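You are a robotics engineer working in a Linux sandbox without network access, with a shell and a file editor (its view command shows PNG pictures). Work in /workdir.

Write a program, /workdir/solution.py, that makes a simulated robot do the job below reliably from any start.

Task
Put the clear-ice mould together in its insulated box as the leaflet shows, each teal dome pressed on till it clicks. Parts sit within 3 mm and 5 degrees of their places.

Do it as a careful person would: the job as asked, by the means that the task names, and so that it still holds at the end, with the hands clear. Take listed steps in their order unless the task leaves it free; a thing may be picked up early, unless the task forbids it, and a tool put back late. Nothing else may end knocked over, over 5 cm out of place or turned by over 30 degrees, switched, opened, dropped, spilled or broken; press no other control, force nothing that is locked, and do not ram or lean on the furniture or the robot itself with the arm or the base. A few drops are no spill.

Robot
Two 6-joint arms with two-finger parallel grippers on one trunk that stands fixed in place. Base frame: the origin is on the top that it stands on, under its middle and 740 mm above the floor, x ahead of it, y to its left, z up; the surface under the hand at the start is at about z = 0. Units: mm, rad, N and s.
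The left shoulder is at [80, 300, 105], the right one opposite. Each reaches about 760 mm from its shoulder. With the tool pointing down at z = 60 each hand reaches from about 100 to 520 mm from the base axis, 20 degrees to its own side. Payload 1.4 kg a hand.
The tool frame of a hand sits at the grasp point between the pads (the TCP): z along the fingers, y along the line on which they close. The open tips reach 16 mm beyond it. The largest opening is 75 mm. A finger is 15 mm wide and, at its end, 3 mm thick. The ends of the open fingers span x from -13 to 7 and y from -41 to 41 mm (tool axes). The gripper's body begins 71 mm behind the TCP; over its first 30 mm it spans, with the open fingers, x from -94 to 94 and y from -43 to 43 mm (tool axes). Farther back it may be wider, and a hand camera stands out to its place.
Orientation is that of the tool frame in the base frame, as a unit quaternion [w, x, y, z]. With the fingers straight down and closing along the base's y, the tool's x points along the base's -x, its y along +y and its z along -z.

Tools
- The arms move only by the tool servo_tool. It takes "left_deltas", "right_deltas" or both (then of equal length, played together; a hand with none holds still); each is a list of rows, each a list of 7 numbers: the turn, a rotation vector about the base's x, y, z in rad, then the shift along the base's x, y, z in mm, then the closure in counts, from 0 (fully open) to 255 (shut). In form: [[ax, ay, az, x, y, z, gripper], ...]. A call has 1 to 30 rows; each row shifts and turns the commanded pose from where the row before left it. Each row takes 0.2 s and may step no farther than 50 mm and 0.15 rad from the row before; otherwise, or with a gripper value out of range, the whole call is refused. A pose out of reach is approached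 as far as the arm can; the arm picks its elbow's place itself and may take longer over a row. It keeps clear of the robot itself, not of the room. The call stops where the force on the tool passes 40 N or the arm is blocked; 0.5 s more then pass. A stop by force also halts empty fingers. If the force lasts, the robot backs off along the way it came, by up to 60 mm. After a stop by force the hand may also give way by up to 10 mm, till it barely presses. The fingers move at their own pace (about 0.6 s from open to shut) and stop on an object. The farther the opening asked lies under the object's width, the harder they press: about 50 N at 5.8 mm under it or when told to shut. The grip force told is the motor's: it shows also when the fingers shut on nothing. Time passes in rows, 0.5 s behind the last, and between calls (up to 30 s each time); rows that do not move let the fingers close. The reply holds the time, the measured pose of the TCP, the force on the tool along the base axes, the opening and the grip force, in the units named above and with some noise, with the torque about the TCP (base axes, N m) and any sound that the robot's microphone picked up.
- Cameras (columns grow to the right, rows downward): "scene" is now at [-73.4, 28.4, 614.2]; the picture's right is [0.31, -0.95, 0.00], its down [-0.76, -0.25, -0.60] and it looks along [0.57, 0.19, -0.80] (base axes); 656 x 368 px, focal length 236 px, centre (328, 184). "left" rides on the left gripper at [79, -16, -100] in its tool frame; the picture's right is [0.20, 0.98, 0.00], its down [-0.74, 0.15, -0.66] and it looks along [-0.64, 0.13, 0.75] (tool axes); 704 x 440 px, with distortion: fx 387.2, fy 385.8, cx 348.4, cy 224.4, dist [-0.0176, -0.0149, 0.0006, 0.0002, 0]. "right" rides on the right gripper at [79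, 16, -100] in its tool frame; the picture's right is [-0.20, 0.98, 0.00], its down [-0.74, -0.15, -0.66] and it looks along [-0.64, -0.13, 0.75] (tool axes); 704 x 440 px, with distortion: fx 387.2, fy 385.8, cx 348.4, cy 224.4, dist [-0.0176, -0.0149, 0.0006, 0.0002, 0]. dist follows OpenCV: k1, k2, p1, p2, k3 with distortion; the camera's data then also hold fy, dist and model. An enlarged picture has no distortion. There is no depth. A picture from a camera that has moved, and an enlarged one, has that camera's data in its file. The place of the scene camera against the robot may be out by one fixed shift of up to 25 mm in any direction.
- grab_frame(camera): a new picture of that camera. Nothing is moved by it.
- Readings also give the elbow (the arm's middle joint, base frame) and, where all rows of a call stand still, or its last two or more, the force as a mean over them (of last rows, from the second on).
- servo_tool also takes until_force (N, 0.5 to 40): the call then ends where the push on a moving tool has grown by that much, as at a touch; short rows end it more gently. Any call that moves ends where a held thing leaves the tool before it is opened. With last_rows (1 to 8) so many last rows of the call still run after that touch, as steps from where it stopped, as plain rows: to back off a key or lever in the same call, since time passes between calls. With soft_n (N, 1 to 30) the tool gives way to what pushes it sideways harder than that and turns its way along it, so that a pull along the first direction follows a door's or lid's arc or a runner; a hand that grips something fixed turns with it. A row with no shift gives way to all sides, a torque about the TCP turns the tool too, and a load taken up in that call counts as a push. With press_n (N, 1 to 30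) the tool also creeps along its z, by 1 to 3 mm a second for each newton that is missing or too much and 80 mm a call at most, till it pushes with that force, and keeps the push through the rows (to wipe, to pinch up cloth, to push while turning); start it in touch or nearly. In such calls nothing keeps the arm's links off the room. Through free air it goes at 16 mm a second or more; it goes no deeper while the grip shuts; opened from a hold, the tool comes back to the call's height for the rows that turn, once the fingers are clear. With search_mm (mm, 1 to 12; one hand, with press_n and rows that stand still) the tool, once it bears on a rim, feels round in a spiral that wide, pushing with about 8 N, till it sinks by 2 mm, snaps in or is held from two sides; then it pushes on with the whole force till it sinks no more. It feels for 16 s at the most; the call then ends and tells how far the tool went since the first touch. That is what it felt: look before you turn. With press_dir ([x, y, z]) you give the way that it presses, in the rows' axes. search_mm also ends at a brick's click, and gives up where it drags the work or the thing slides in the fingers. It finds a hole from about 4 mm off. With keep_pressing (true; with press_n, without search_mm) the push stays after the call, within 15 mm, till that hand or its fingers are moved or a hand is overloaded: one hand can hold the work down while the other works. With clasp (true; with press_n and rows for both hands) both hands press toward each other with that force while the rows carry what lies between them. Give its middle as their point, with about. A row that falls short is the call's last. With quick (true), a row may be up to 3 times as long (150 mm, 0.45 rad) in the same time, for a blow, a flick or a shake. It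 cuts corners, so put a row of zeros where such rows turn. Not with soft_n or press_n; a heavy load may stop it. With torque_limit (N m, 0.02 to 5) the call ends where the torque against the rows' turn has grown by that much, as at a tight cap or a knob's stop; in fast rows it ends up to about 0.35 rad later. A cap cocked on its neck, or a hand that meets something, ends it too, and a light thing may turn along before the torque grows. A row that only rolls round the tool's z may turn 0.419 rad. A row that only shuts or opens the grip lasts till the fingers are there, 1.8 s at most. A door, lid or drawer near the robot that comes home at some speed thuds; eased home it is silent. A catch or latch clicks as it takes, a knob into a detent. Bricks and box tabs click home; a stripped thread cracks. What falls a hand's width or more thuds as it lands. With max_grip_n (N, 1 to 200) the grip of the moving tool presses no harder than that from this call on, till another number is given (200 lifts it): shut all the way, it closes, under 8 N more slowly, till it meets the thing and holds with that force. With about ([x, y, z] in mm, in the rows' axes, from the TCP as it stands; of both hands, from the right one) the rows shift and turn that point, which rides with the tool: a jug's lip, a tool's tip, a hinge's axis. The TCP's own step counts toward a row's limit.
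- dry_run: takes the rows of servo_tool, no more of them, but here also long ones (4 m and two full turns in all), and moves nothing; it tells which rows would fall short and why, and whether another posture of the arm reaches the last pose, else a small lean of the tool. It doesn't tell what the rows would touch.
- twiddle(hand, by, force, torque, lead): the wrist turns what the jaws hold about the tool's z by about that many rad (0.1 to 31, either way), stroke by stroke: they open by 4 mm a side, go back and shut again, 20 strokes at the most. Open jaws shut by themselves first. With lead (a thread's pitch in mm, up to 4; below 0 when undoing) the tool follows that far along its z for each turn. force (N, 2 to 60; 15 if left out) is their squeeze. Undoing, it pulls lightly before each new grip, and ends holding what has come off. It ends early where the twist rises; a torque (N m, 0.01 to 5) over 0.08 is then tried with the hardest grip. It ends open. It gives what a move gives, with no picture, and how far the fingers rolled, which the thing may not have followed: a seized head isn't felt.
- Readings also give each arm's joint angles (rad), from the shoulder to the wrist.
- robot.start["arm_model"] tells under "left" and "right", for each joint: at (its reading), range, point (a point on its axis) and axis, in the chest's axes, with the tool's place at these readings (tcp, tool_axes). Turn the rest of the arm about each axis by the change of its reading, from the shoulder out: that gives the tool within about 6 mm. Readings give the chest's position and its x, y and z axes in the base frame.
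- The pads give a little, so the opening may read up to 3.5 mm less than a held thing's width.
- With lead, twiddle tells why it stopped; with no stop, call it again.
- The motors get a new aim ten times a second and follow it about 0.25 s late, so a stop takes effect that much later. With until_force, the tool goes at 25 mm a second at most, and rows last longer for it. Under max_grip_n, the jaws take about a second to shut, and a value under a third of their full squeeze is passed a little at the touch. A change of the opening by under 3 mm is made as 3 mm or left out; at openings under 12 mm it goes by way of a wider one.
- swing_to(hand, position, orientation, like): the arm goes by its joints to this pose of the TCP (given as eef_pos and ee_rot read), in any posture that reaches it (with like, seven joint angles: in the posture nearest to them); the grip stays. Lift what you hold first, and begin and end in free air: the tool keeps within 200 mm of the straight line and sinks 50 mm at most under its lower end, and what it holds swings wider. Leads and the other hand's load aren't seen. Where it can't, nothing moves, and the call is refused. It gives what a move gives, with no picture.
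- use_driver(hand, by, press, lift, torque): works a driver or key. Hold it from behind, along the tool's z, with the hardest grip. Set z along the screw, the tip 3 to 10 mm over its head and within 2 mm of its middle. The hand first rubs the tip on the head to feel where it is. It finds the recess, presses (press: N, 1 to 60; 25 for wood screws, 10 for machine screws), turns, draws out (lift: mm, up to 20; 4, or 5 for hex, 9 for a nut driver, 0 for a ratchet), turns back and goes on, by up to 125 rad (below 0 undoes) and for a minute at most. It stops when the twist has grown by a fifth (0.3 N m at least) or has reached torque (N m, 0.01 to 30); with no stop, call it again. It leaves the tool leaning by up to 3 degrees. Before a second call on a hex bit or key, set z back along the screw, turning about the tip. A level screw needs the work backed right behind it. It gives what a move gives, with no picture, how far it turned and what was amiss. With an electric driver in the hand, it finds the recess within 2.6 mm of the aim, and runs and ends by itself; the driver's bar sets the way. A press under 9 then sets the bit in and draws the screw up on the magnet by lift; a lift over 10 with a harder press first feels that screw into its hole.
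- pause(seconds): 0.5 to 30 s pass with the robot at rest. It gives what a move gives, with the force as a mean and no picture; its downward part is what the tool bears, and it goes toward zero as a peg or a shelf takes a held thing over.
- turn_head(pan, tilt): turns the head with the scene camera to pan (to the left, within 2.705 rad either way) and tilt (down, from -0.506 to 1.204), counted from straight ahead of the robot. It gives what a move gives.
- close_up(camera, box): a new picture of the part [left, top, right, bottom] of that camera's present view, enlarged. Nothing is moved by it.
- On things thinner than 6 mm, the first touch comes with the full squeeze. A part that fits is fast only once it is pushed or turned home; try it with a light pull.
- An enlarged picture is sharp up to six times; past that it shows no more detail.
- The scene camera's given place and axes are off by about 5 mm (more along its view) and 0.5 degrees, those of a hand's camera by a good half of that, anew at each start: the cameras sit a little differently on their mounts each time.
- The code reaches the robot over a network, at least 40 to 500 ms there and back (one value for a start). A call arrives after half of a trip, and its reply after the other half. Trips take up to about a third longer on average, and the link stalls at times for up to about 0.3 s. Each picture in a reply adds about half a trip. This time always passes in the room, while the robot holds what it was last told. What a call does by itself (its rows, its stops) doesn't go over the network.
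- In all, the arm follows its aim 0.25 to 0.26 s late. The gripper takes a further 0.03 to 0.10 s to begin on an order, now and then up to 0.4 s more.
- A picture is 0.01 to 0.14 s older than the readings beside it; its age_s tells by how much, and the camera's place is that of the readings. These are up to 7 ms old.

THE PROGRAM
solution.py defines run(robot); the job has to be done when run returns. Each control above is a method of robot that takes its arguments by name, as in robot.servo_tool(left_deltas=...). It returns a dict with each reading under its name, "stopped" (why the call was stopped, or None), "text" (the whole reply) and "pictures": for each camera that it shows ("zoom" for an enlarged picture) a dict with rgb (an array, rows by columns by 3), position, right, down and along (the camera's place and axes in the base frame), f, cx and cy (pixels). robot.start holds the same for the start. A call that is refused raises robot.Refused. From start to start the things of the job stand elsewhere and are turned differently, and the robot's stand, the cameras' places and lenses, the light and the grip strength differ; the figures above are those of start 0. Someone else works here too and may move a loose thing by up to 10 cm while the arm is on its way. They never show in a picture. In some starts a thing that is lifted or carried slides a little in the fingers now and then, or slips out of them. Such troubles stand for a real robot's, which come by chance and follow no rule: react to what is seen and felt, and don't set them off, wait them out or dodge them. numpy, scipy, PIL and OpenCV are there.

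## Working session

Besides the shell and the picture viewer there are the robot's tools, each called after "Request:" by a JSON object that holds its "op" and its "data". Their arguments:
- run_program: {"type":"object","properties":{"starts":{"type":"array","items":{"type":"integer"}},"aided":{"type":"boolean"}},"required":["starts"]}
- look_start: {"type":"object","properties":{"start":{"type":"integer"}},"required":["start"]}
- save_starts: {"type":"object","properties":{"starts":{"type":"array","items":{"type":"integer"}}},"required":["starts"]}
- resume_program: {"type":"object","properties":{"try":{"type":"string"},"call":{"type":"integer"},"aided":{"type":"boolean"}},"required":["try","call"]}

Start 0 reads:
time_s: 0.0
left_eef_pos: [398.3, 294.2, 114.1]
left_ee_rot: [-0.004, -0.003, 1.0, -0.006]
left_contact_force: [-0.9, 0.2, 0.6]
left_torque: [0.0, -0.01, -0.01]
left_finger_gap: 75.1
left_grasp_force: 0.1
left_joint angles: [0.009, 0.44, 0.0, 1.33, 1.381, 1.559, 0.014]
left_elbow: [193.0, 298.9, 343.9]
right_eef_pos: [397.9, -294.3, 121.9]
right_ee_rot: [-0.01, 0.003, 1.0, 0.005]
right_contact_force: [-0.2, 0.1, -0.2]
right_torque: [-0.02, 0.01, 0.02]
right_finger_gap: 75.1
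right_grasp_force: 0.1
right_joint angles: [0.009, 0.452, 0.0, 1.283, 1.426, 1.56, 0.016]
right_elbow: [195.1, -299.1, 342.1]
chest position: [-0.0, 0.1, 104.9]
chest axes: [[1.0, 0.0, 0.0], [0.0, 1.0, 0.0], [0.0, 0.0, 1.0]]
head pan, tilt: [0.318, 0.927]
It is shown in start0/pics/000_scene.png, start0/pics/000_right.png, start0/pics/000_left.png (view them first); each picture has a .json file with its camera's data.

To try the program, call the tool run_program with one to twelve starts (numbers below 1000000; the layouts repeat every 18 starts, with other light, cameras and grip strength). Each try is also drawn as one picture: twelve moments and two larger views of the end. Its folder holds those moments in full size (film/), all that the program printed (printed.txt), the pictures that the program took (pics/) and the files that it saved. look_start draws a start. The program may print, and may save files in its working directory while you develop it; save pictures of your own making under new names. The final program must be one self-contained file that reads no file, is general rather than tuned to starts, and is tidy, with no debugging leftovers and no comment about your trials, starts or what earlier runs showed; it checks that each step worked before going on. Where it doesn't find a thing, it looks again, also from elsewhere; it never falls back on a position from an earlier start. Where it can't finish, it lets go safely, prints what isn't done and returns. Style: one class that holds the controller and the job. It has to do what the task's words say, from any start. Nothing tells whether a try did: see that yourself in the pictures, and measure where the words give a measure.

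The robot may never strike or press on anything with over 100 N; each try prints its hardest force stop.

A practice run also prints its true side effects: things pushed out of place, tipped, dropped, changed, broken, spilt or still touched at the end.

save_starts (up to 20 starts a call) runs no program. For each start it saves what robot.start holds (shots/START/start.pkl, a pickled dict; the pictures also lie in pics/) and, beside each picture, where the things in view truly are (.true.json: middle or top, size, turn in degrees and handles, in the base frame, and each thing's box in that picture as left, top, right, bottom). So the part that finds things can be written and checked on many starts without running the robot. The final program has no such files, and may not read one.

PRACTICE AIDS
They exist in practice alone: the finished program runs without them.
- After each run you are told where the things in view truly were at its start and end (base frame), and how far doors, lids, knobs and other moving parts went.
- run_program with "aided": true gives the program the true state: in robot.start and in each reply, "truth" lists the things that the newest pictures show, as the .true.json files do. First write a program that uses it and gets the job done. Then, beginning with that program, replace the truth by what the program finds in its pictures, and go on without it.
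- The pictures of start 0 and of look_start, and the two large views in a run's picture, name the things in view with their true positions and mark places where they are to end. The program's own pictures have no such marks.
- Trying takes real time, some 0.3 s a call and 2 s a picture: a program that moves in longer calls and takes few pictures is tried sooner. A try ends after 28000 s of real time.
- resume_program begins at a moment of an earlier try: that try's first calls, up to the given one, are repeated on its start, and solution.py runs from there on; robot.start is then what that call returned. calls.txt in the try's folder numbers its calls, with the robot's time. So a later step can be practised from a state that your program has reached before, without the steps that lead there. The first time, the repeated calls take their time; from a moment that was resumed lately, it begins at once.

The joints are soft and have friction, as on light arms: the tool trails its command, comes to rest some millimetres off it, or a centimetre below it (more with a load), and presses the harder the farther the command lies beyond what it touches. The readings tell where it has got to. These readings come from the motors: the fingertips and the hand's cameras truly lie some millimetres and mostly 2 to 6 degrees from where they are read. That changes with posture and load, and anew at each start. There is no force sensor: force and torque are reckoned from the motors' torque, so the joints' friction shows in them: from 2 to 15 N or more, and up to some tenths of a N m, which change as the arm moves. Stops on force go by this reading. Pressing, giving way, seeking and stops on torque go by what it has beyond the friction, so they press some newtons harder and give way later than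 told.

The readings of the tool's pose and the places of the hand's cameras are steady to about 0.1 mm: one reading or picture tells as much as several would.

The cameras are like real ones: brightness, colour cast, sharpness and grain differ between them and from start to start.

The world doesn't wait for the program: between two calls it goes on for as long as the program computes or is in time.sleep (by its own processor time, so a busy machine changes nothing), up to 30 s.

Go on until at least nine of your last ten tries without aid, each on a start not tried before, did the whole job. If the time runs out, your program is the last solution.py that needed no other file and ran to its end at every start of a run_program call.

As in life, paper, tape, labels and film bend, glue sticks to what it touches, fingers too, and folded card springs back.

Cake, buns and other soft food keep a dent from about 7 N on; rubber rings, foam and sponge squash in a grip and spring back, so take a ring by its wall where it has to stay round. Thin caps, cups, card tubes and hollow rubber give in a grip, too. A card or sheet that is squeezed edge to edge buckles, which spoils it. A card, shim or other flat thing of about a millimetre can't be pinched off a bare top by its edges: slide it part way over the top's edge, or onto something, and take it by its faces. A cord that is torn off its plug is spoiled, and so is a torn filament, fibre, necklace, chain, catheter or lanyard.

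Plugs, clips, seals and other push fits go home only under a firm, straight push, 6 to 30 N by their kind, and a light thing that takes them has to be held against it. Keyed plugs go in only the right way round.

```bash
cd /workdir; ls -laR . | head -50; cat start0/pics/*.json; nproc; free -g; python3 -c "import cv2, scipy, numpy; print(cv2.__version__, scipy.__version__, numpy.__version__)"; pip list 2>/dev/null
```

```text
.:
total 16
drwxr-xr-x  4 agent agent 4096 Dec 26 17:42 .
drwxr-xr-x 22 root  root  4096 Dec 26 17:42 ..
drwxr-xr-x  2 agent agent 4096 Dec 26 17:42 pics
drwxr-xr-x  3 agent agent 4096 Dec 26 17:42 start0

./pics:
total 8
drwxr-xr-x 2 agent agent 4096 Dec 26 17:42 .
drwxr-xr-x 4 agent agent 4096 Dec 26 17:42 ..

./start0:
total 12
drwxr-xr-x 3 agent agent 4096 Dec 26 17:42 .
drwxr-xr-x 4 agent agent 4096 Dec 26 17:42 ..
drwxr-xr-x 2 agent agent 4096 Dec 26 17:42 pics

./start0/pics:
total 1172
drwxr-xr-x 2 agent agent   4096 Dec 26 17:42 .
drwxr-xr-x 3 agent agent   4096 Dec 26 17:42 ..
-rw-r--r-- 1 agent agent    273 Jan  1  1970 000_left.json
-rw-r--r-- 1 agent agent 411045 Jan  1  1970 000_left.png
-rw-r--r-- 1 agent agent    276 Jan  1  1970 000_right.json
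-rw-r--r-- 1 agent agent 324951 Jan  1  1970 000_right.png
-rw-r--r-- 1 agent agent    192 Jan  1  1970 000_scene.json
-rw-r--r-- 1 agent agent 436406 Jan  1  1970 000_scene.png
{"position": [320.4, 279.7, 214.4], "right": [-0.208, 0.9781, -0.012], "down": [0.7434, 0.1661, 0.6479], "along": [0.6356, 0.1258, -0.7616], "f": 387.2, "cx": 348.4, "cy": 224.4, "fy": 385.8, "dist": [-0.0176, -0.0149, 0.0006, 0.0002, 0], "model": "radial", "age_s": 0.029}{"position": [320.3, -279.5, 224.1], "right": [0.2079, 0.9781, 0.0049], "down": [0.7511, -0.1629, 0.6398], "along": [0.6265, -0.1294, -0.7685], "f": 387.2, "cx": 348.4, "cy": 224.4, "fy": 385.8, "dist": [-0.0176, -0.0149, 0.0006, 0.0002, 0], "model": "radial", "age_s": 0.033}{"position": [-73.4, 28.4, 614.2], "right": [0.3122, -0.95, 0.0], "down": [-0.7598, -0.2497, -0.6003], "along": [0.5703, 0.1874, -0.7998], "f": 236.2, "cx": 328.0, "cy": 184.0, "age_s": 0.035}2
               total        used        free      shared  buff/cache   available
Mem:               3           0           3           0           0           3
Swap:              0           0           0
4.12.0 1.16.1 2.3.5
```

View /workdir/start0/pics/000_scene.png

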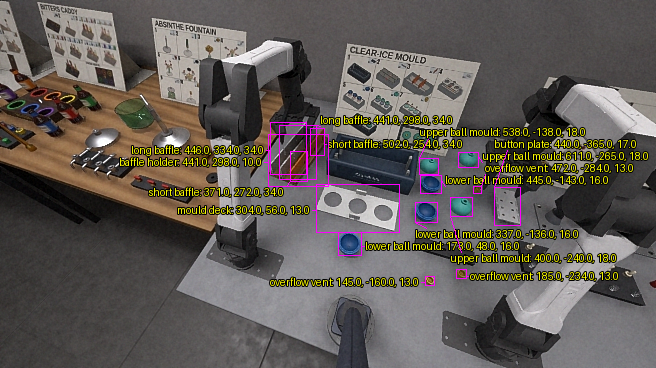

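View /workdir/start0/pics/000_left.png

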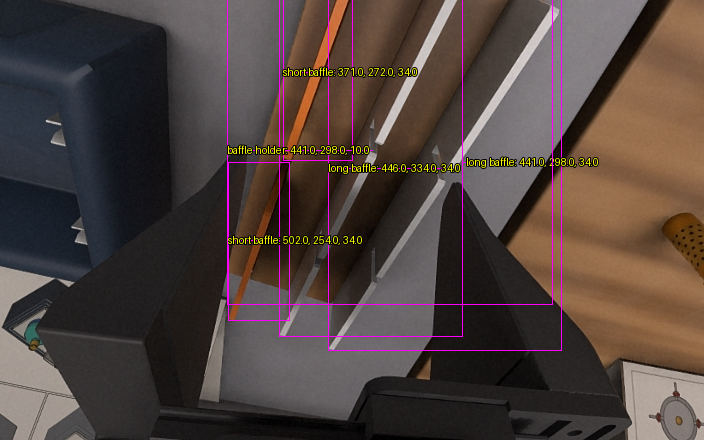

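View /workdir/start0/pics/000_right.png

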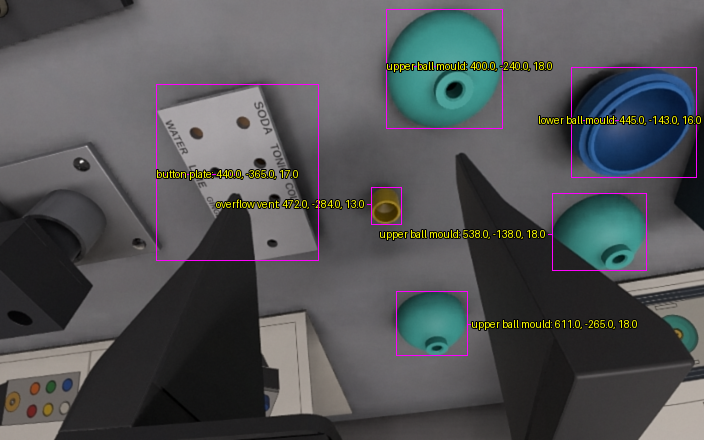

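Request:
{"op": "save_starts", "data": {"starts": [0,1,2,3,4,5,6,7,8,9,10,11,12,13,14,15,16,17]}}

```text
shots/0: start.pkl, pics/000_scene.true.json, pics/000_right.true.json, pics/000_left.true.json
shots/1: start.pkl, pics/000_scene.true.json, pics/000_right.true.json, pics/000_left.true.json
shots/2: start.pkl, pics/000_scene.true.json, pics/000_right.true.json, pics/000_left.true.json
shots/3: start.pkl, pics/000_scene.true.json, pics/000_right.true.json, pics/000_left.true.json
shots/4: start.pkl, pics/000_scene.true.json, pics/000_right.true.json, pics/000_left.true.json
shots/5: start.pkl, pics/000_scene.true.json, pics/000_right.true.json, pics/000_left.true.json
shots/6: start.pkl, pics/000_scene.true.json, pics/000_right.true.json, pics/000_left.true.json
shots/7: start.pkl, pics/000_scene.true.json, pics/000_right.true.json, pics/000_left.true.json
shots/8: start.pkl, pics/000_scene.true.json, pics/000_right.true.json, pics/000_left.true.json
shots/9: start.pkl, pics/000_scene.true.json, pics/000_right.true.json, pics/000_left.true.json
shots/10: start.pkl, pics/000_scene.true.json, pics/000_right.true.json, pics/000_left.true.json
shots/11: start.pkl, pics/000_scene.true.json, pics/000_right.true.json, pics/000_left.true.json
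shots/12: start.pkl, pics/000_scene.true.json, pics/000_right.true.json, pics/000_left.true.json
shots/13: start.pkl, pics/000_scene.true.json, pics/000_right.true.json, pics/000_left.true.json
shots/14: start.pkl, pics/000_scene.true.json, pics/000_right.true.json, pics/000_left.true.json
shots/15: start.pkl, pics/000_scene.true.json, pics/000_right.true.json, pics/000_left.true.json
shots/16: start.pkl, pics/000_scene.true.json, pics/000_right.true.json, pics/000_left.true.json
shots/17: start.pkl, pics/000_scene.true.json, pics/000_right.true.json, pics/000_left.true.json
```

```bash
cd /workdir; cat > solution.py <<'E'
import numpy as np
def run(robot):
    print({k:v for k,v in robot.start.items() if k not in('pictures',)})
    r=robot.close_up(camera='scene', box=[335,40,480,160])
    print(r['text'])
    r=robot.close_up(camera='scene', box=[340,55,415,105])
    r=robot.close_up(camera='scene', box=[400,60,475,115])
    r=robot.close_up(camera='scene', box=[335,90,410,140])
    r=robot.close_up(camera='scene', box=[395,105,470,160])
    r=robot.close_up(camera='scene', box=[310,120,430,240])
    r=robot.close_up(camera='scene', box=[410,140,500,230])
    r=robot.close_up(camera='scene', box=[250,110,340,200])
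E
```

```text
(no output)
```

Request:
{"op": "run_program", "data": {"starts": [0], "aided": true}}

```text
start 0: the program ran to its end; ended at 1 s after 8 calls; force stops 0; side effects: none; picture: runs/002_start0/film.png
truly, at the start (base frame, mm): long baffle middle [446.0, 334.0, 34.0], turned 172.0 degrees; short baffle middle [371.0, 272.0, 34.0], turned 172.0 degrees; long baffle middle [441.0, 298.0, 34.0], turned 172.0 degrees; short baffle middle [502.0, 254.0, 34.0], turned 172.0 degrees; mould deck middle [304.0, 56.0, 13.0], turned -89.0 degrees; lower ball mould middle [337.0, -136.0, 16.0], turned 0.0 degrees; overflow vent middle [145.0, -160.0, 13.0], turned 54.0 degrees; lower ball mould middle [173.0, 48.0, 16.0], turned -159.0 degrees; overflow vent middle [185.0, -234.0, 13.0], turned 180.0 degrees; lower ball mould middle [445.0, -143.0, 16.0], turned 111.0 degrees; overflow vent middle [472.0, -284.0, 13.0], turned -4.0 degrees; upper ball mould middle [538.0, -138.0, 18.0], turned 170.0 degrees; upper ball mould middle [400.0, -240.0, 18.0], turned 100.0 degrees; upper ball mould middle [611.0, -265.0, 18.0], turned -143.0 degrees; baffle holder middle [441.0, 298.0, 10.0], turned -98.0 degrees; button plate middle [440.0, -365.0, 17.0], turned 0.0 degrees
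truly, at the end (base frame, mm): long baffle middle [446.0, 334.0, 34.0], turned 172.0 degrees; short baffle middle [371.0, 272.0, 34.0], turned 172.0 degrees; long baffle middle [441.0, 298.0, 34.0], turned 172.0 degrees; short baffle middle [502.0, 254.0, 34.0], turned 172.0 degrees; mould deck middle [304.0, 56.0, 13.0], turned -89.0 degrees; lower ball mould middle [337.0, -136.0, 16.0], turned 0.0 degrees; overflow vent middle [145.0, -160.0, 13.0], turned 54.0 degrees; lower ball mould middle [173.0, 48.0, 16.0], turned -159.0 degrees; overflow vent middle [185.0, -234.0, 13.0], turned 180.0 degrees; lower ball mould middle [445.0, -143.0, 16.0], turned 111.0 degrees; overflow vent middle [472.0, -284.0, 13.0], turned -4.0 degrees; upper ball mould middle [538.0, -138.0, 18.0], turned 170.0 degrees; upper ball mould middle [400.0, -240.0, 18.0], turned 100.0 degrees; upper ball mould middle [611.0, -265.0, 18.0], turned -143.0 degrees; baffle holder middle [441.0, 298.0, 10.0], turned -98.0 degrees; button plate middle [440.0, -365.0, 17.0], turned 0.0 degrees
e': [445.0, -143.0, 16.0], 'size': [60.0, 60.0, 32.0], 'yaw': 111.0, 'tilt': 0, 'foot_top_z': [0.0, 32.0]}, {'name': 'overflow vent', 'centre': [472.0, -284.0, 13.0], 'size': [18.0, 18.0, 25.0], 'yaw': -4.0, 'tilt': 0, 'foot_top_z': [0.0, 25.0]}, {'name': 'upper ball mould', 'centre': [538.0, -138.0, 18.0], 'size': [60.0, 60.0, 36.0], 'yaw': 170.0, 'tilt': 0, 'foot_top_z': [0.0, 36.0]}, {'name': 'upper ball mould', 'centre': [400.0, -240.0, 18.0], 'size': [60.0, 60.0, 36.0], 'yaw': 100.0, 'tilt': 0, 'foot_top_z': [0.0, 36.0]}, {'name': 'upper ball mould', 'centre': [611.0, -265.0, 18.0], 'size': [60.0, 60.0, 36.0], 'yaw': -143.0, 'tilt': 0, 'foot_top_z': [0.0, 36.0]}, {'name': 'baffle holder', 'centre': [441.0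, 298.0, 10.0], 'size': [104.0, 236.0, 20.0], 'yaw': -98.0, 'tilt': 0, 'foot_top_z': [0.0, 20.0]}, {'name': 'button plate', 'centre': [440.0, -365.0, 17.0], 'size': [117.0, 58.0, 5.0], 'yaw': 0.0, 'tilt': 0, 'foot_top_z': [14.0, 19.0]}], 'arm_model': {'left': {'at': [0.00925, 0.44035, 0.0, 1.33012, 1.38021, 1.55771, 0.01361], 'range': [[-2.58309, 3.01942], [-1.53589, 2.05949], [0.0, 0.0], [0.03491, 3.05433], [-1.53589, 1.53589], [0.03491, 3.10669], [-2.05949, 2.05949]], 'point': [[60.0, 300.0, -40.9], [80.0, 299.8, 0.0], [80.0, 299.8, 0.0], [192.5, 298.8, 238.8], [444.6, 296.4, 249.0], [483.4, 296.1, 174.7], [443.6, 296.0, 139.8]], 'axis': [[0.0, 0.0, -1.0], [0.0092, 1.0, 0.0], [0.0, 0.0, 0.0], [0.0092, 1.0, 0.0], [0.0092, 1.0, 0.0], [0.9999, -0.0092, -0.0091], [0.0093, 0.0129, 0.9999]], 'slides': [False, False, False, False, False, False, False], 'tcp': [398.3, 294.1, 9.2], 'tool_axes': [[-0.9999, -0.0045, 0.0093], [-0.0046, 0.9999, -0.0129], [-0.0093, -0.0129, -0.9999]]}, 'right': {'at': [0.00925, 0.45256, 0.0, 1.28369, 1.42628, 1.56015, 0.01518], 'range': [[-2.58309, 3.01942], [-1.53589, 2.05949], [0.0, 0.0], [0.03491, 3.05433], [-1.53589, 1.53589], [0.03491, 3.10669], [-2.05949, 2.05949]], 'point': [[60.0, -300.0, -40.9], [80.0, -299.8, 0.0], [80.0, -299.8, 0.0], [195.5, -298.7, 237.5], [447.0, -296.4, 256.3], [484.9, -296.1, 181.5], [444.7, -296.1, 147.0]], 'axis': [[0.0, 0.0, 1.0], [-0.0093, 1.0, 0.0], [0.0, 0.0, 0.0], [-0.0093, 1.0, 0.0], [-0.0093, 1.0, 0.0], [-0.9997, -0.0093, 0.0209], [-0.021, 0.0104, -0.9997]], 'slides': [False, False, False, False, False, False, False], 'tcp': [397.9, -294.4, 17.0], 'tool_axes': [[-0.9998, 0.0058, 0.0211], [0.0061, 0.9999, 0.0103], [-0.021, 0.0104, -0.9997]]}}}
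3.07 times; it has an f, cx and cy of its own
```

```bash
cd /workdir; ls -R runs | head -60; cat runs/002_start0/printed.txt | head -c 6000; cat shots/0/pics/000_scene.true.json
```

```text
runs:
002_start0

runs/002_start0:
calls.txt
film
film.png
pics
printed.txt
solution.py

runs/002_start0/film:
00_0s.png
01_0s.png
02_0s.png
03_0s.png
04_0s.png
05_0s.png
06_1s.png
07_1s.png
08_1s.png
09_1s.png
10_1s.png
11_1s.png

runs/002_start0/pics:
000_left.json
000_left.png
000_right.json
000_right.png
000_scene.json
000_scene.png
001_zoom.json
001_zoom.png
002_zoom.json
002_zoom.png
003_zoom.json
003_zoom.png
004_zoom.json
004_zoom.png
005_zoom.json
005_zoom.png
006_zoom.json
006_zoom.png
007_zoom.json
007_zoom.png
008_zoom.json
008_zoom.png
{'stopped': None, 'text': 'time_s: 0.0\nleft_eef_pos: [398.3, 294.2, 114.1]\nleft_ee_rot: [-0.004, -0.003, 1.0, -0.006]\nleft_contact_force: [-0.9, 0.2, 0.6]\nleft_torque: [0.0, -0.01, -0.01]\nleft_finger_gap: 75.1\nleft_grasp_force: 0.1\nleft_joint angles: [0.009, 0.44, 0.0, 1.33, 1.381, 1.559, 0.014]\nleft_elbow: [193.0, 298.9, 343.9]\nright_eef_pos: [397.9, -294.3, 121.9]\nright_ee_rot: [-0.01, 0.003, 1.0, 0.005]\nright_contact_force: [-0.2, 0.1, -0.2]\nright_torque: [-0.02, 0.01, 0.02]\nright_finger_gap: 75.1\nright_grasp_force: 0.1\nright_joint angles: [0.009, 0.452, 0.0, 1.283, 1.426, 1.56, 0.016]\nright_elbow: [195.1, -299.1, 342.1]\nchest position: [-0.0, 0.1, 104.9]\nchest axes: [[1.0, 0.0, 0.0], [0.0, 1.0, 0.0], [0.0, 0.0, 1.0]]\nhead pan, tilt: [0.318, 0.927]', 'time_s': 0.0, 'left_eef_pos': [398.3, 294.2, 114.1], 'left_ee_rot': [-0.004, -0.003, 1.0, -0.006], 'left_contact_force': [-0.9, 0.2, 0.6], 'left_torque': [0.0, -0.01, -0.01], 'left_finger_gap': 75.1, 'left_grasp_force': 0.1, 'left_joint angles': [0.009, 0.44, 0.0, 1.33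, 1.381, 1.559, 0.014], 'left_elbow': [193.0, 298.9, 343.9], 'right_eef_pos': [397.9, -294.3, 121.9], 'right_ee_rot': [-0.01, 0.003, 1.0, 0.005], 'right_contact_force': [-0.2, 0.1, -0.2], 'right_torque': [-0.02, 0.01, 0.02], 'right_finger_gap': 75.1, 'right_grasp_force': 0.1, 'right_joint angles': [0.009, 0.452, 0.0, 1.283, 1.426, 1.56, 0.016], 'right_elbow': [195.1, -299.1, 342.1], 'chest position': [-0.0, 0.1, 104.9], 'chest axes': [[1.0, 0.0, 0.0], [0.0, 1.0, 0.0], [0.0, 0.0, 1.0]], 'head pan, tilt': [0.318, 0.927], 'truth': [{'name': 'long baffle', 'centre': [446.0, 334.0, 34.0], 'size': [234.0, 4.0, 56.0], 'yaw': 172.0, 'tilt': 0, 'foot_top_z': [6.0, 62.0]}, {'name': 'short baffle', 'centre': [371.0, 272.0, 34.0], 'size': [98.0, 4.0, 56.0], 'yaw': 172.0, 'tilt': 0, 'foot_top_z': [6.0, 62.0]}, {'name': 'long baffle', 'centre': [441.0, 298.0, 34.0], 'size': [234.0, 4.0, 56.0], 'yaw': 172.0, 'tilt': 0, 'foot_top_z': [6.0, 62.0]}, {'name': 'short baffle', 'centre': [502.0, 254.0, 34.0], 'size': [98.0, 4.0, 56.0], 'yaw': 172.0, 'tilt': 0, 'foot_top_z': [6.0, 62.0]}, {'name': 'mould deck', 'centre': [304.0, 56.0, 13.0], 'size': [234.0, 98.0, 26.0], 'yaw': -89.0, 'tilt': 0, 'foot_top_z': [0.0, 26.0]}, {'name': 'lower ball mould', 'centre': [337.0, -136.0, 16.0], 'size': [60.0, 60.0, 32.0], 'yaw': 0.0, 'tilt': 0, 'foot_top_z': [0.0, 32.0]}, {'name': 'overflow vent', 'centre': [145.0, -160.0, 13.0], 'size': [18.0, 18.0, 25.0], 'yaw': 54.0, 'tilt': 0, 'foot_top_z': [0.0, 25.0]}, {'name': 'lower ball mould', 'centre': [173.0, 48.0, 16.0], 'size': [60.0, 60.0, 32.0], 'yaw': -159.0, 'tilt': 0, 'foot_top_z': [0.0, 32.0]}, {'name': 'overflow vent', 'centre': [185.0, -234.0, 13.0], 'size': [18.0, 18.0, 25.0], 'yaw': 180.0, 'tilt': 0, 'foot_top_z': [0.0, 25.0]}, {'name': 'lower ball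 mould', 'centre': [445.0, -143.0, 16.0], 'size': [60.0, 60.0, 32.0], 'yaw': 111.0, 'tilt': 0, 'foot_top_z': [0.0, 32.0]}, {'name': 'overflow vent', 'centre': [472.0, -284.0, 13.0], 'size': [18.0, 18.0, 25.0], 'yaw': -4.0, 'tilt': 0, 'foot_top_z': [0.0, 25.0]}, {'name': 'upper ball mould', 'centre': [538.0, -138.0, 18.0], 'size': [60.0, 60.0, 36.0], 'yaw': 170.0, 'tilt': 0, 'foot_top_z': [0.0, 36.0]}, {'name': 'upper ball mould', 'centre': [400.0, -240.0, 18.0], 'size': [60.0, 60.0, 36.0], 'yaw': 100.0, 'tilt': 0, 'foot_top_z': [0.0, 36.0]}, {'name': 'upper ball mould', 'centre': [611.0, -265.0, 18.0], 'size': [60.0, 60.0, 36.0], 'yaw': -143.0, 'tilt': 0, 'foot_top_z': [0.0, 36.0]}, {'name': 'baffle holder', 'centre': [441.0, 298.0, 10.0], 'size': [104.0, 236.0, 20.0], 'yaw': -98.0, 'tilt': 0, 'foot_top_z': [0.0, 20.0]}, {'name': 'button plate', 'centre': [440.0, -365.0, 17.0], 'size': [117.0, 58.0, 5.0], 'yaw': 0.0, 'tilt': 0, 'foot_top_z': [14.0, 19.0]}], 'arm_model': {'left': {'at': [0.00925, 0.44035, 0.0, 1.33012, 1.38021, 1.55771, 0.01361], 'range': [[-2.58309, 3.01942], [-1.53589, 2.05949], [0.0, 0.0], [0.03491, 3.05433], [-1.53589, 1.53589], [0.03491, 3.10669], [-2.05949, 2.05949]], 'point': [[60.0, 300.0, -40.9], [80.0, 299.8, 0.0], [80.0, 299.8, 0.0], [192.5, 298.8, 238.8], [444.6, 296.4, 249.0], [483.4, 296.1, 174.7], [443.6, 296.0, 139.8]], 'axis': [[0.0, 0.0, -1.0], [0.0092, 1.0, 0.0], [0.0, 0.0, 0.0], [0.0092, 1.0, 0.0], [0.0092, 1.0, 0.0], [0.9999, -0.0092, -0.0091], [0.0093, 0.0129, 0.9999]], 'slides': [False, False, False, False, False, False, False], 'tcp': [398.3, 294.1, 9.2], 'tool_axes': [[-0.9999, -0.0045, 0.0093], [-0.0046, 0.9999, -0.0129], [-0.0093, -0.0129, -0.9999]]}, 'right': {'at': [0.00925, 0.45256, 0.0, 1.28369, 1.42628, 1.56015, 0.01518], 'range':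 [[-2.58309, 3.01942], [-1.53589, 2.05949], [0.0, 0.0], [0.03491, 3.05433], [-1.53589, 1.53589], [0.03491, 3.10669], [-2.05949, 2.05949]], 'point': [[60.0, -300.0, -40.9], [80.0, -299.8, 0.0], [80.0, -299.8, 0.0], [195.5, -298.7, 237.5], [447.0, -296.4, 256.3], [484.9, -296.1, 181.5], [444.7, -296.1, 147.0]], 'axis': [[0.0, 0.0, 1.0], [-0.0093, 1.0, 0.0], [0.0, 0.0, 0.0], [-0.0093, 1.0, 0.0], [-0.0093, 1.0, 0.0], [-0.9997, -0.0093, 0.0209], [-0.021, 0.0104, -0.9997]], 'slides': [False, False, False, False, False, False, False], 'tcp': [397.9, -294.4, 17.0], 'tool_axes': [[-0.9998, 0.0058, 0.0211], [0.0061, 0.9999, 0.0103], [-0.021, 0.0104, -0.9997]]}}}
3.07 times; it has an f, cx and cy of its own
{"time_s": 0.0, "things": [{"name": "long baffle", "centre": [446.0, 334.0, 34.0], "size": [234.0, 4.0, 56.0], "yaw": 172.0, "tilt": 0, "foot_top_z": [6.0, 62.0], "box": [270, 122, 306, 174]}, {"name": "short baffle", "centre": [371.0, 272.0, 34.0], "size": [98.0, 4.0, 56.0], "yaw": 172.0, "tilt": 0, "foot_top_z": [6.0, 62.0], "box": [290, 151, 307, 181]}, {"name": "long baffle", "centre": [441.0, 298.0, 34.0], "size": [234.0, 4.0, 56.0], "yaw": 172.0, "tilt": 0, "foot_top_z": [6.0, 62.0], "box": [279, 125, 316, 179]}, {"name": "short baffle", "centre": [502.0, 254.0, 34.0], "size": [98.0, 4.0, 56.0], "yaw": 172.0, "tilt": 0, "foot_top_z": [6.0, 62.0], "box": [310, 128, 324, 155]}, {"name": "mould deck", "centre": [304.0, 56.0, 13.0], "size": [234.0, 98.0, 26.0], "yaw": -89.0, "tilt": 0, "foot_top_z": [0.0, 26.0], "box": [316, 184, 399, 232]}, {"name": "lower ball mould", "centre": [337.0, -136.0, 16.0], "size": [60.0, 60.0, 32.0], "yaw": 0.0, "tilt": 0, "foot_top_z": [0.0, 32.0], "box": [415, 202, 437, 222]}, {"name": "overflow vent", "centre": [145.0, -160.0, 13.0], "size": [18.0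, 18.0, 25.0], "yaw": 54.0, "tilt": 0, "foot_top_z": [0.0, 25.0], "box": [425, 276, 434, 285]}, {"name": "lower ball mould", "centre": [173.0, 48.0, 16.0], "size": [60.0, 60.0, 32.0], "yaw": -159.0, "tilt": 0, "foot_top_z": [0.0, 32.0], "box": [338, 232, 361, 255]}, {"name": "overflow vent", "centre": [185.0, -234.0, 13.0], "size": [18.0, 18.0, 25.0], "yaw": 180.0, "tilt": 0, "foot_top_z": [0.0, 25.0], "box": [456, 269, 466, 278]}, {"name": "lower ball mould", "centre": [445.0, -143.0, 16.0], "size": [60.0, 60.0, 32.0], "yaw": 111.0, "tilt": 0, "foot_top_z": [0.0, 32.0], "box": [420, 175, 441, 193]}, {"name": "overflow vent", "centre": [472.0, -284.0, 13.0], "size": [18.0, 18.0, 25.0], "yaw": -4.0, "tilt": 0, "foot_top_z": [0.0, 25.0], "box": [473, 186, 481, 193]}, {"name": "upper ball mould", "centre": [538.0, -138.0, 18.0], "size": [60.0, 60.0, 36.0], "yaw": 170.0, "tilt": 0, "foot_top_z": [0.0, 36.0], "box": [419, 158, 438, 174]}, {"name": "upper ball mould", "centre": [400.0, -240.0, 18.0], "size": [60.0, 60.0, 36.0], "yaw": 100.0, "tilt": 0, "foot_top_z": [0.0, 36.0], "box": [450, 197, 472, 216]}, {"name": "upper ball mould", "centre": [611.0, -265.0, 18.0], "size": [60.0, 60.0, 36.0], "yaw": -143.0, "tilt": 0, "foot_top_z": [0.0, 36.0], "box": [458, 152, 478, 167]}, {"name": "baffle holder", "centre": [441.0, 298.0, 10.0], "size": [104.0, 236.0, 20.0], "yaw": -98.0, "tilt": 0, "foot_top_z": [0.0, 20.0], "box": [268, 134, 328, 186]}, {"name": "button plate", "centre": [440.0, -365.0, 17.0], "size": [117.0, 58.0, 5.0], "yaw": 0.0, "tilt": 0, "foot_top_z": [14.0, 19.0], "box": [494, 187, 520, 225]}]}
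```

View /workdir/runs/002_start0/film.png

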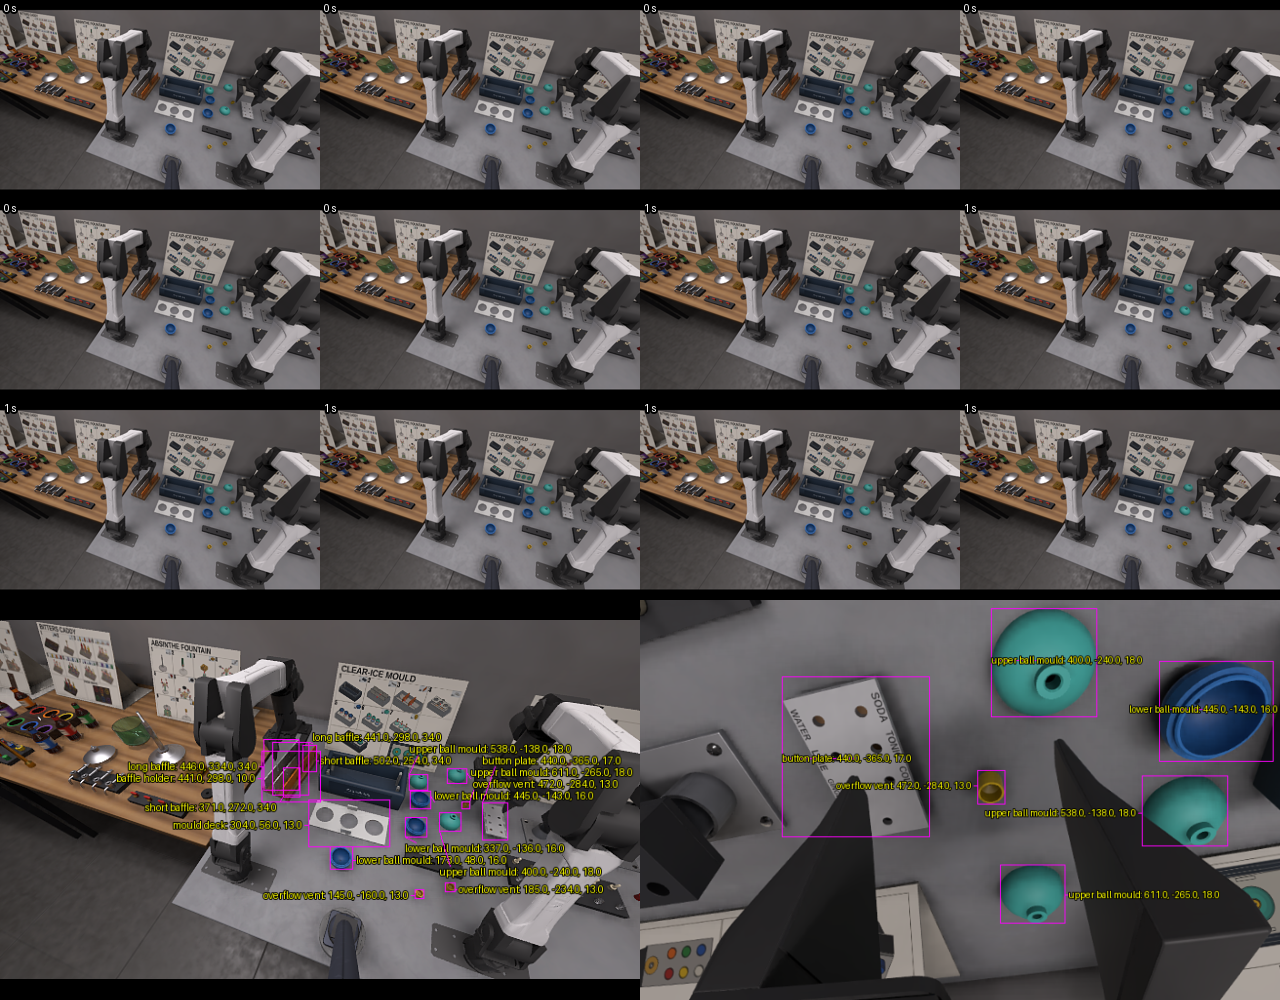

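View /workdir/runs/002_start0/pics/001_zoom.png

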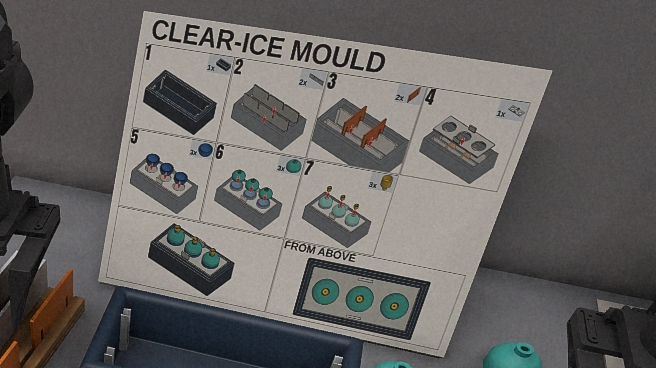

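```bash
cd /workdir/runs/002_start0/pics; python3 -c "
from PIL import Image
ims=[Image.open(f'00{i}_zoom.png') for i in range(2,9)]
print([i.size for i in ims])
W=Image.new('RGB',(1320,900))
for k,i in enumerate(ims[:4]): W.paste(i,((k%2)*660,(k//2)*450))
W.save('/workdir/pics/a.png')
W=Image.new('RGB',(1320,900))
for k,i in enumerate(ims[4:]): W.paste(i,((k%2)*660,(k//2)*450))
W.save('/workdir/pics/b.png')
"; cat 002_zoom.json
```

```text
[(656, 368), (656, 368), (656, 368), (656, 368), (656, 368), (656, 368), (656, 368)]
{"position": [-73.4, 28.4, 614.2], "right": [0.3122, -0.95, 0.0], "down": [-0.7598, -0.2497, -0.6003], "along": [0.5703, 0.1874, -0.7998], "f": 1738.8, "cx": -36.3, "cy": 949.4, "age_s": 0.054}
```

View /workdir/pics/a.png

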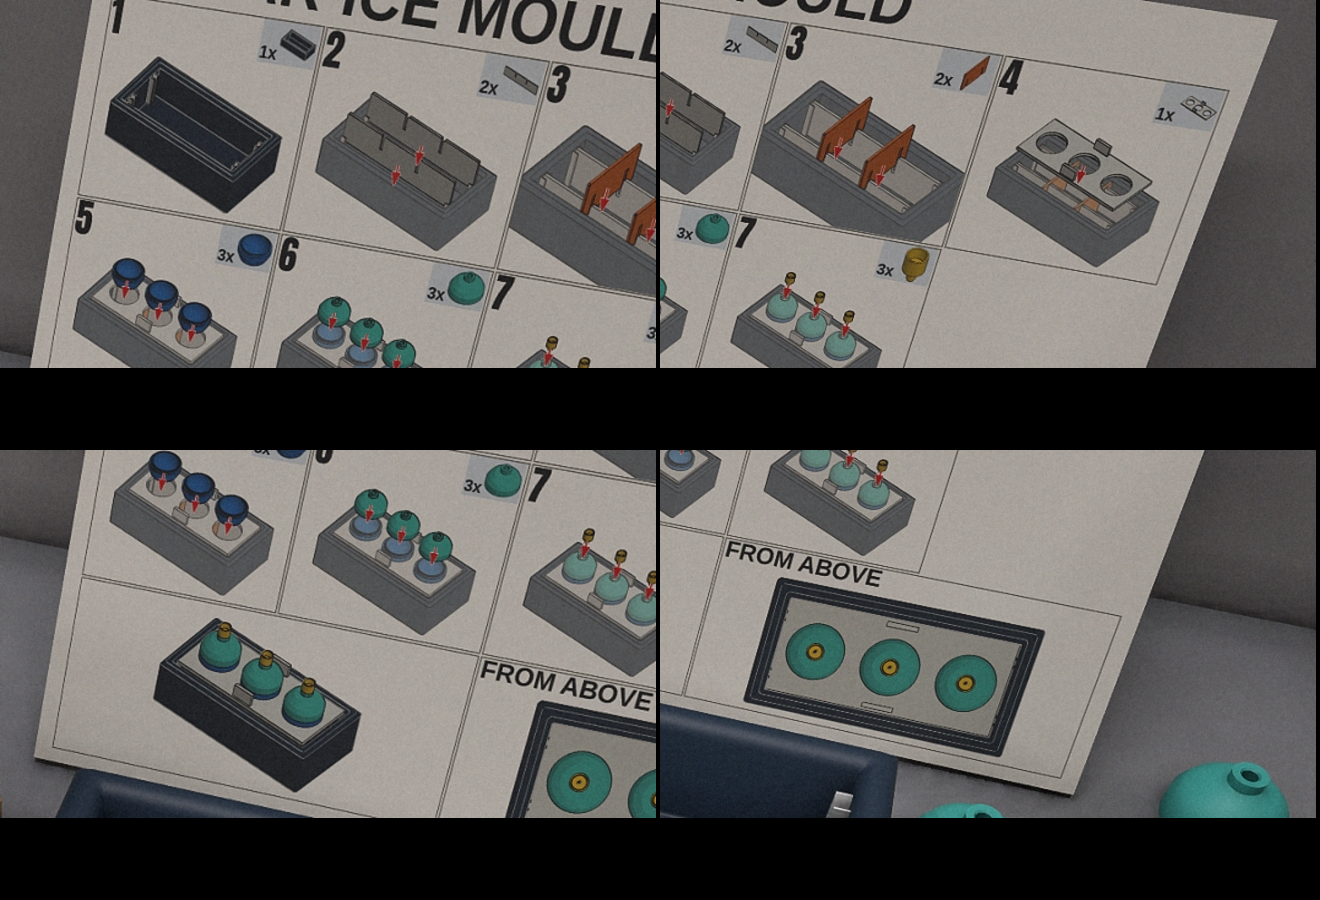

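View /workdir/pics/b.png

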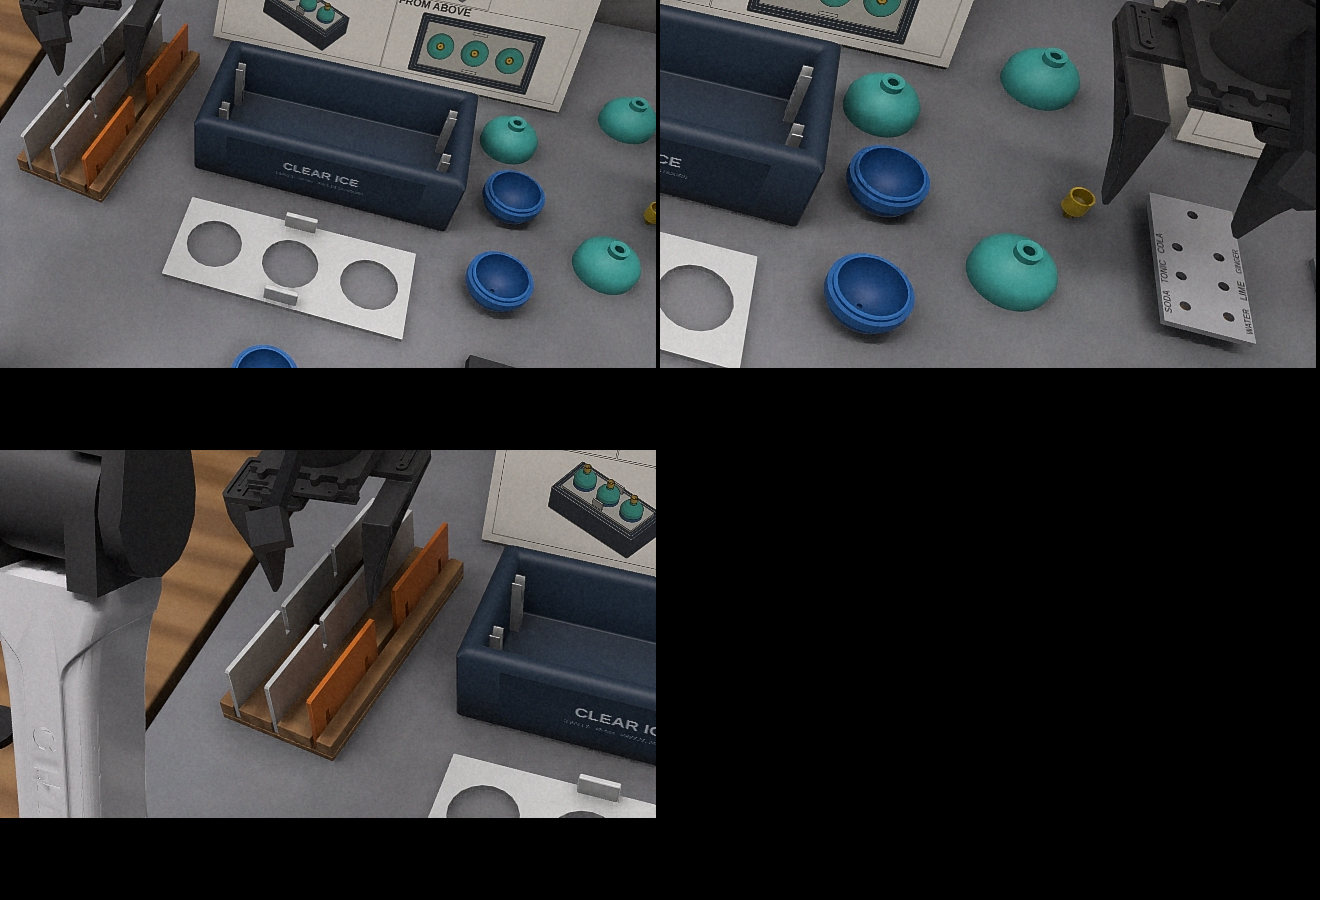

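```bash
cd /workdir; python3 -c "
from PIL import Image
import pickle, json
for g in range(2):
  W=Image.new('RGB',(656*3,368*3))
  for k in range(9):
    s=pickle.load(open(f'shots/{g*9+k}/start.pkl','rb'))
    W.paste(Image.fromarray(s['pictures']['scene']['rgb']),((k%3)*656,(k//3)*368))
  W.save(f'pics/l{g}.png')
for k in range(18):
    s=pickle.load(open(f'shots/{k}/start.pkl','rb'))
    t=json.load(open(f'shots/{k}/pics/000_scene.true.json'))
    print(k, s['pictures']['scene']['position'], s['head pan, tilt'], s['left_eef_pos'], s['chest position'])
    print('   ', '; '.join(f\"{x['name'].replace(' ball mould','').replace('overflow ','').replace(' baffle','')} {int(x['centre'][0])},{int(x['centre'][1])}\"+(f\",{x['yaw']:.0f}d\" if 'ball' not in x['name'] and 'vent' not in x['name'] else '') for x in sorted(t['things'],key=lambda x:x['name'])))
"
```

```text
0 [-73.4  28.4 614.2] [0.318, 0.927] [398.3, 294.2, 114.1] [-0.0, 0.1, 104.9]
    baffle holder 441,298,-98d; button plate 440,-365,0d; long 446,334,172d; long 441,298,172d; lower 337,-136; lower 173,48; lower 445,-143; mould deck 304,56,-89d; vent 145,-160; vent 185,-234; vent 472,-284; short 371,272,172d; short 502,254,172d; upper 538,-138; upper 400,-240; upper 611,-265
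1 [-80.8   5.1 602.5] [0.065, 1.065] [397.8, 294.5, 114.7] [0.0, -0.0, 104.9]
    baffle holder 446,260,-84d; button plate 440,-415,0d; long 442,296,-174d; long 446,260,-174d; lower 324,-197; lower 440,-202; lower 307,-379; mould deck 310,-9,-93d; vent 189,28; vent 197,-242; vent 636,-286; short 385,217,-174d; short 516,232,-174d; upper 331,-287; upper 502,-312; upper 539,-187
2 [-82.2   8.3 601.6] [0.106, 1.075] [398.4, 294.6, 108.6] [-0.1, 0.0, 105.0]
    baffle holder 418,331,-84d; button plate 440,-315,0d; long 414,367,-174d; long 418,331,-174d; lower 108,-130; lower 429,-110; lower 544,-129; mould deck 318,126,-90d; vent 218,193; vent 404,-185; vent 201,-291; short 356,288,-174d; short 487,302,-174d; upper 326,-168; upper 317,-67; upper 621,-233
3 [-80.7  40.3 611.7] [0.469, 0.955] [397.2, 294.2, 114.3] [-0.0, -0.0, 105.0]
    button plate 440,-265,0d; long 397,434,-170d; long 404,399,-170d; lower 319,-168; lower 311,-74; lower 526,-38; mould deck 307,134,-96d; vent 136,-90; vent 205,174; vent 598,-163; plate rest 440,-265,0d; short 345,352,-170d; short 475,375,-170d; upper 166,-11; upper 424,-181; upper 415,-61
4 [-86.3  18.2 599.6] [0.243, 1.101] [397.3, 293.8, 114.9] [-0.0, 0.1, 105.0]
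    button plate 440,-265,0d; long 460,419,171d; long 454,384,171d; lower 351,-171; lower 446,-163; lower 530,-67; mould deck 305,177,-92d; vent 222,296; vent 123,-54; vent 160,-157; plate rest 440,-265,0d; short 384,358,171d; short 514,338,171d; upper 111,34; upper 672,-154; upper 342,-65
5 [-78.9   9.1 604.4] [0.112, 1.04] [396.9, 294.1, 114.2] [-0.0, -0.1, 104.9]
    baffle holder 396,256,-93d; button plate 440,-415,0d; long 398,292,177d; long 396,256,177d; lower 50,-137; lower 387,-202; lower 516,-218; mould deck 199,-6,95d; vent 187,-203; vent 297,-106; vent 307,-193; short 328,224,177d; short 460,216,177d; upper 325,-318; upper 429,-316; upper 575,-329
6 [-83.5  -2.9 600.1] [-0.037, 1.094] [397.8, 293.8, 114.0] [-0.0, -0.0, 105.0]
    baffle holder 413,275,-84d; button plate 440,-415,0d; long 409,311,-174d; long 413,275,-174d; lower 163,-301; lower 494,-228; lower 604,-292; mould deck 170,101,171d; vent 329,-394; vent 109,-78; vent 318,-125; short 351,232,-174d; short 482,247,-174d; upper 304,-45; upper 329,-218; upper 388,-311
7 [-71.4   4.8 611.5] [0.054, 0.956] [397.8, 293.8, 114.2] [0.1, 0.1, 104.8]
    button plate 390,-265,0d; long 260,432,-179d; long 261,396,-179d; lower 277,-52; lower 356,-51; lower 455,-54; mould deck 201,122,107d; vent 129,-183; vent 237,-231; vent 96,-45; plate rest 390,-265,0d; short 196,359,-179d; short 328,362,-179d; upper 278,-142; upper 400,-133; upper 528,-186
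8 [-68.9   8.  614.5] [0.087, 0.923] [397.1, 294.7, 107.3] [0.0, 0.0, 105.2]
    baffle holder 364,330,-91d; button plate 440,-315,0d; long 364,366,179d; long 364,330,179d; lower 136,-41; lower 416,-124; lower 524,-126; mould deck 261,68,-180d; vent 96,-141; vent 321,176; vent 298,-275; short 297,295,179d; short 429,292,179d; upper 316,-156; upper 443,-205; upper 623,-153
9 [-81.4  10.9 602.5] [0.138, 1.065] [397.9, 294.1, 116.1] [0.3, -0.1, 105.0]
    button plate 390,-265,0d; long 362,442,-160d; long 374,408,-160d; lower 288,-33; lower 417,-46; lower 355,-140; mould deck 250,150,-90d; vent 40,-86; vent 142,-224; vent 238,-148; plate rest 390,-265,0d; short 325,351,-160d; short 449,397,-160d; upper 145,195; upper 250,-238; upper 549,-153
10 [-72.9   9.2 610.2] [0.105, 0.97] [397.2, 294.5, 114.4] [-0.0, -0.2, 105.0]
    baffle holder 396,352,-77d; button plate 440,-315,0d; long 388,387,-167d; long 396,352,-167d; lower 345,-129; lower 447,-148; lower 532,-139; mould deck 196,88,-126d; vent 178,-157; vent 195,-91; vent 543,-218; short 340,302,-167d; short 469,331,-167d; upper 315,-218; upper 114,-129; upper 636,-206
11 [-78.5  23.2 607.4] [0.278, 1.004] [398.2, 293.8, 114.7] [-0.1, -0.0, 104.9]
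    baffle holder 389,302,-81d; button plate 440,-365,0d; long 384,338,-171d; long 389,302,-171d; lower 169,15; lower 330,-96; lower 463,-154; mould deck 304,95,-84d; vent 148,-194; vent 169,-141; vent 177,-257; short 330,256,-171d; short 460,277,-171d; upper 327,-255; upper 470,-273; upper 635,-298
12 [-91.2  53.  609.5] [0.656, 0.979] [397.5, 294.3, 114.1] [0.1, 0.1, 105.0]
    long 366,675,-170d; long 372,640,-170d; lower 354,152; lower 144,458; lower 505,178; mould deck 303,387,94d; vent 165,40; vent 349,224; vent 411,60; short 314,593,-170d; short 444,616,-170d; soda gun 440,-255,-90d; upper 304,18; upper 137,212; upper 472,96; valve spool 314,-275,90d
13 [-76.3   1.7 606.4] [0.021, 1.016] [396.8, 295.0, 114.1] [0.1, 0.1, 104.8]
    button plate 440,-315,0d; long 385,406,-167d; long 393,371,-167d; lower 165,-23; lower 375,-191; lower 309,-290; mould deck 310,90,-95d; vent 211,216; vent 373,-82; vent 583,-167; plate rest 440,-315,0d; short 337,321,-167d; short 465,350,-167d; upper 506,-103; upper 166,-183; upper 478,-209
14 [-70.1 -15.4 614.2] [-0.169, 0.927] [398.5, 294.1, 114.1] [0.0, 0.1, 105.0]
    baffle holder 395,321,-79d; button plate 440,-365,0d; long 388,356,-169d; long 395,321,-169d; lower 313,-127; lower 423,-168; lower 502,-171; mould deck 218,105,35d; vent 235,-34; vent 177,-46; vent 478,-249; short 337,273,-169d; short 467,298,-169d; upper 320,-232; upper 297,-326; upper 580,-273
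15 [-70.2  13.9 614. ] [0.154, 0.93] [397.7, 294.4, 114.8] [-0.0, -0.0, 104.9]
    baffle holder 356,332,-79d; button plate 440,-315,0d; long 349,368,-169d; long 356,332,-169d; lower 123,-142; lower 430,-189; lower 510,-126; mould deck 310,76,-90d; vent 357,-193; vent 316,-88; vent 179,-11; short 298,284,-169d; short 427,310,-169d; upper 272,-278; upper 655,-156; upper 553,-221
16 [-75.8  -8.1 607.3] [-0.096, 1.005] [397.0, 294.4, 119.6] [0.1, 0.0, 105.1]
    baffle holder 400,325,-97d; button plate 440,-315,0d; long 404,361,173d; long 400,325,173d; lower 316,-69; lower 472,-94; lower 641,-178; mould deck 305,116,-81d; vent 92,-98; vent 299,-287; vent 159,50; short 331,297,173d; short 462,281,173d; upper 324,-185; upper 229,-281; upper 422,-203
17 [-72.9  24.2 613.3] [0.271, 0.935] [398.4, 294.1, 110.6] [0.1, 0.0, 105.1]
    button plate 440,-265,0d; long 382,426,-169d; long 389,390,-169d; lower 316,-55; lower 413,-59; lower 579,-71; mould deck 207,135,-74d; vent 335,235; vent 322,76; vent 120,-83; plate rest 440,-265,0d; short 331,342,-169d; short 461,368,-169d; upper 321,-207; upper 444,-168; upper 551,-184
```

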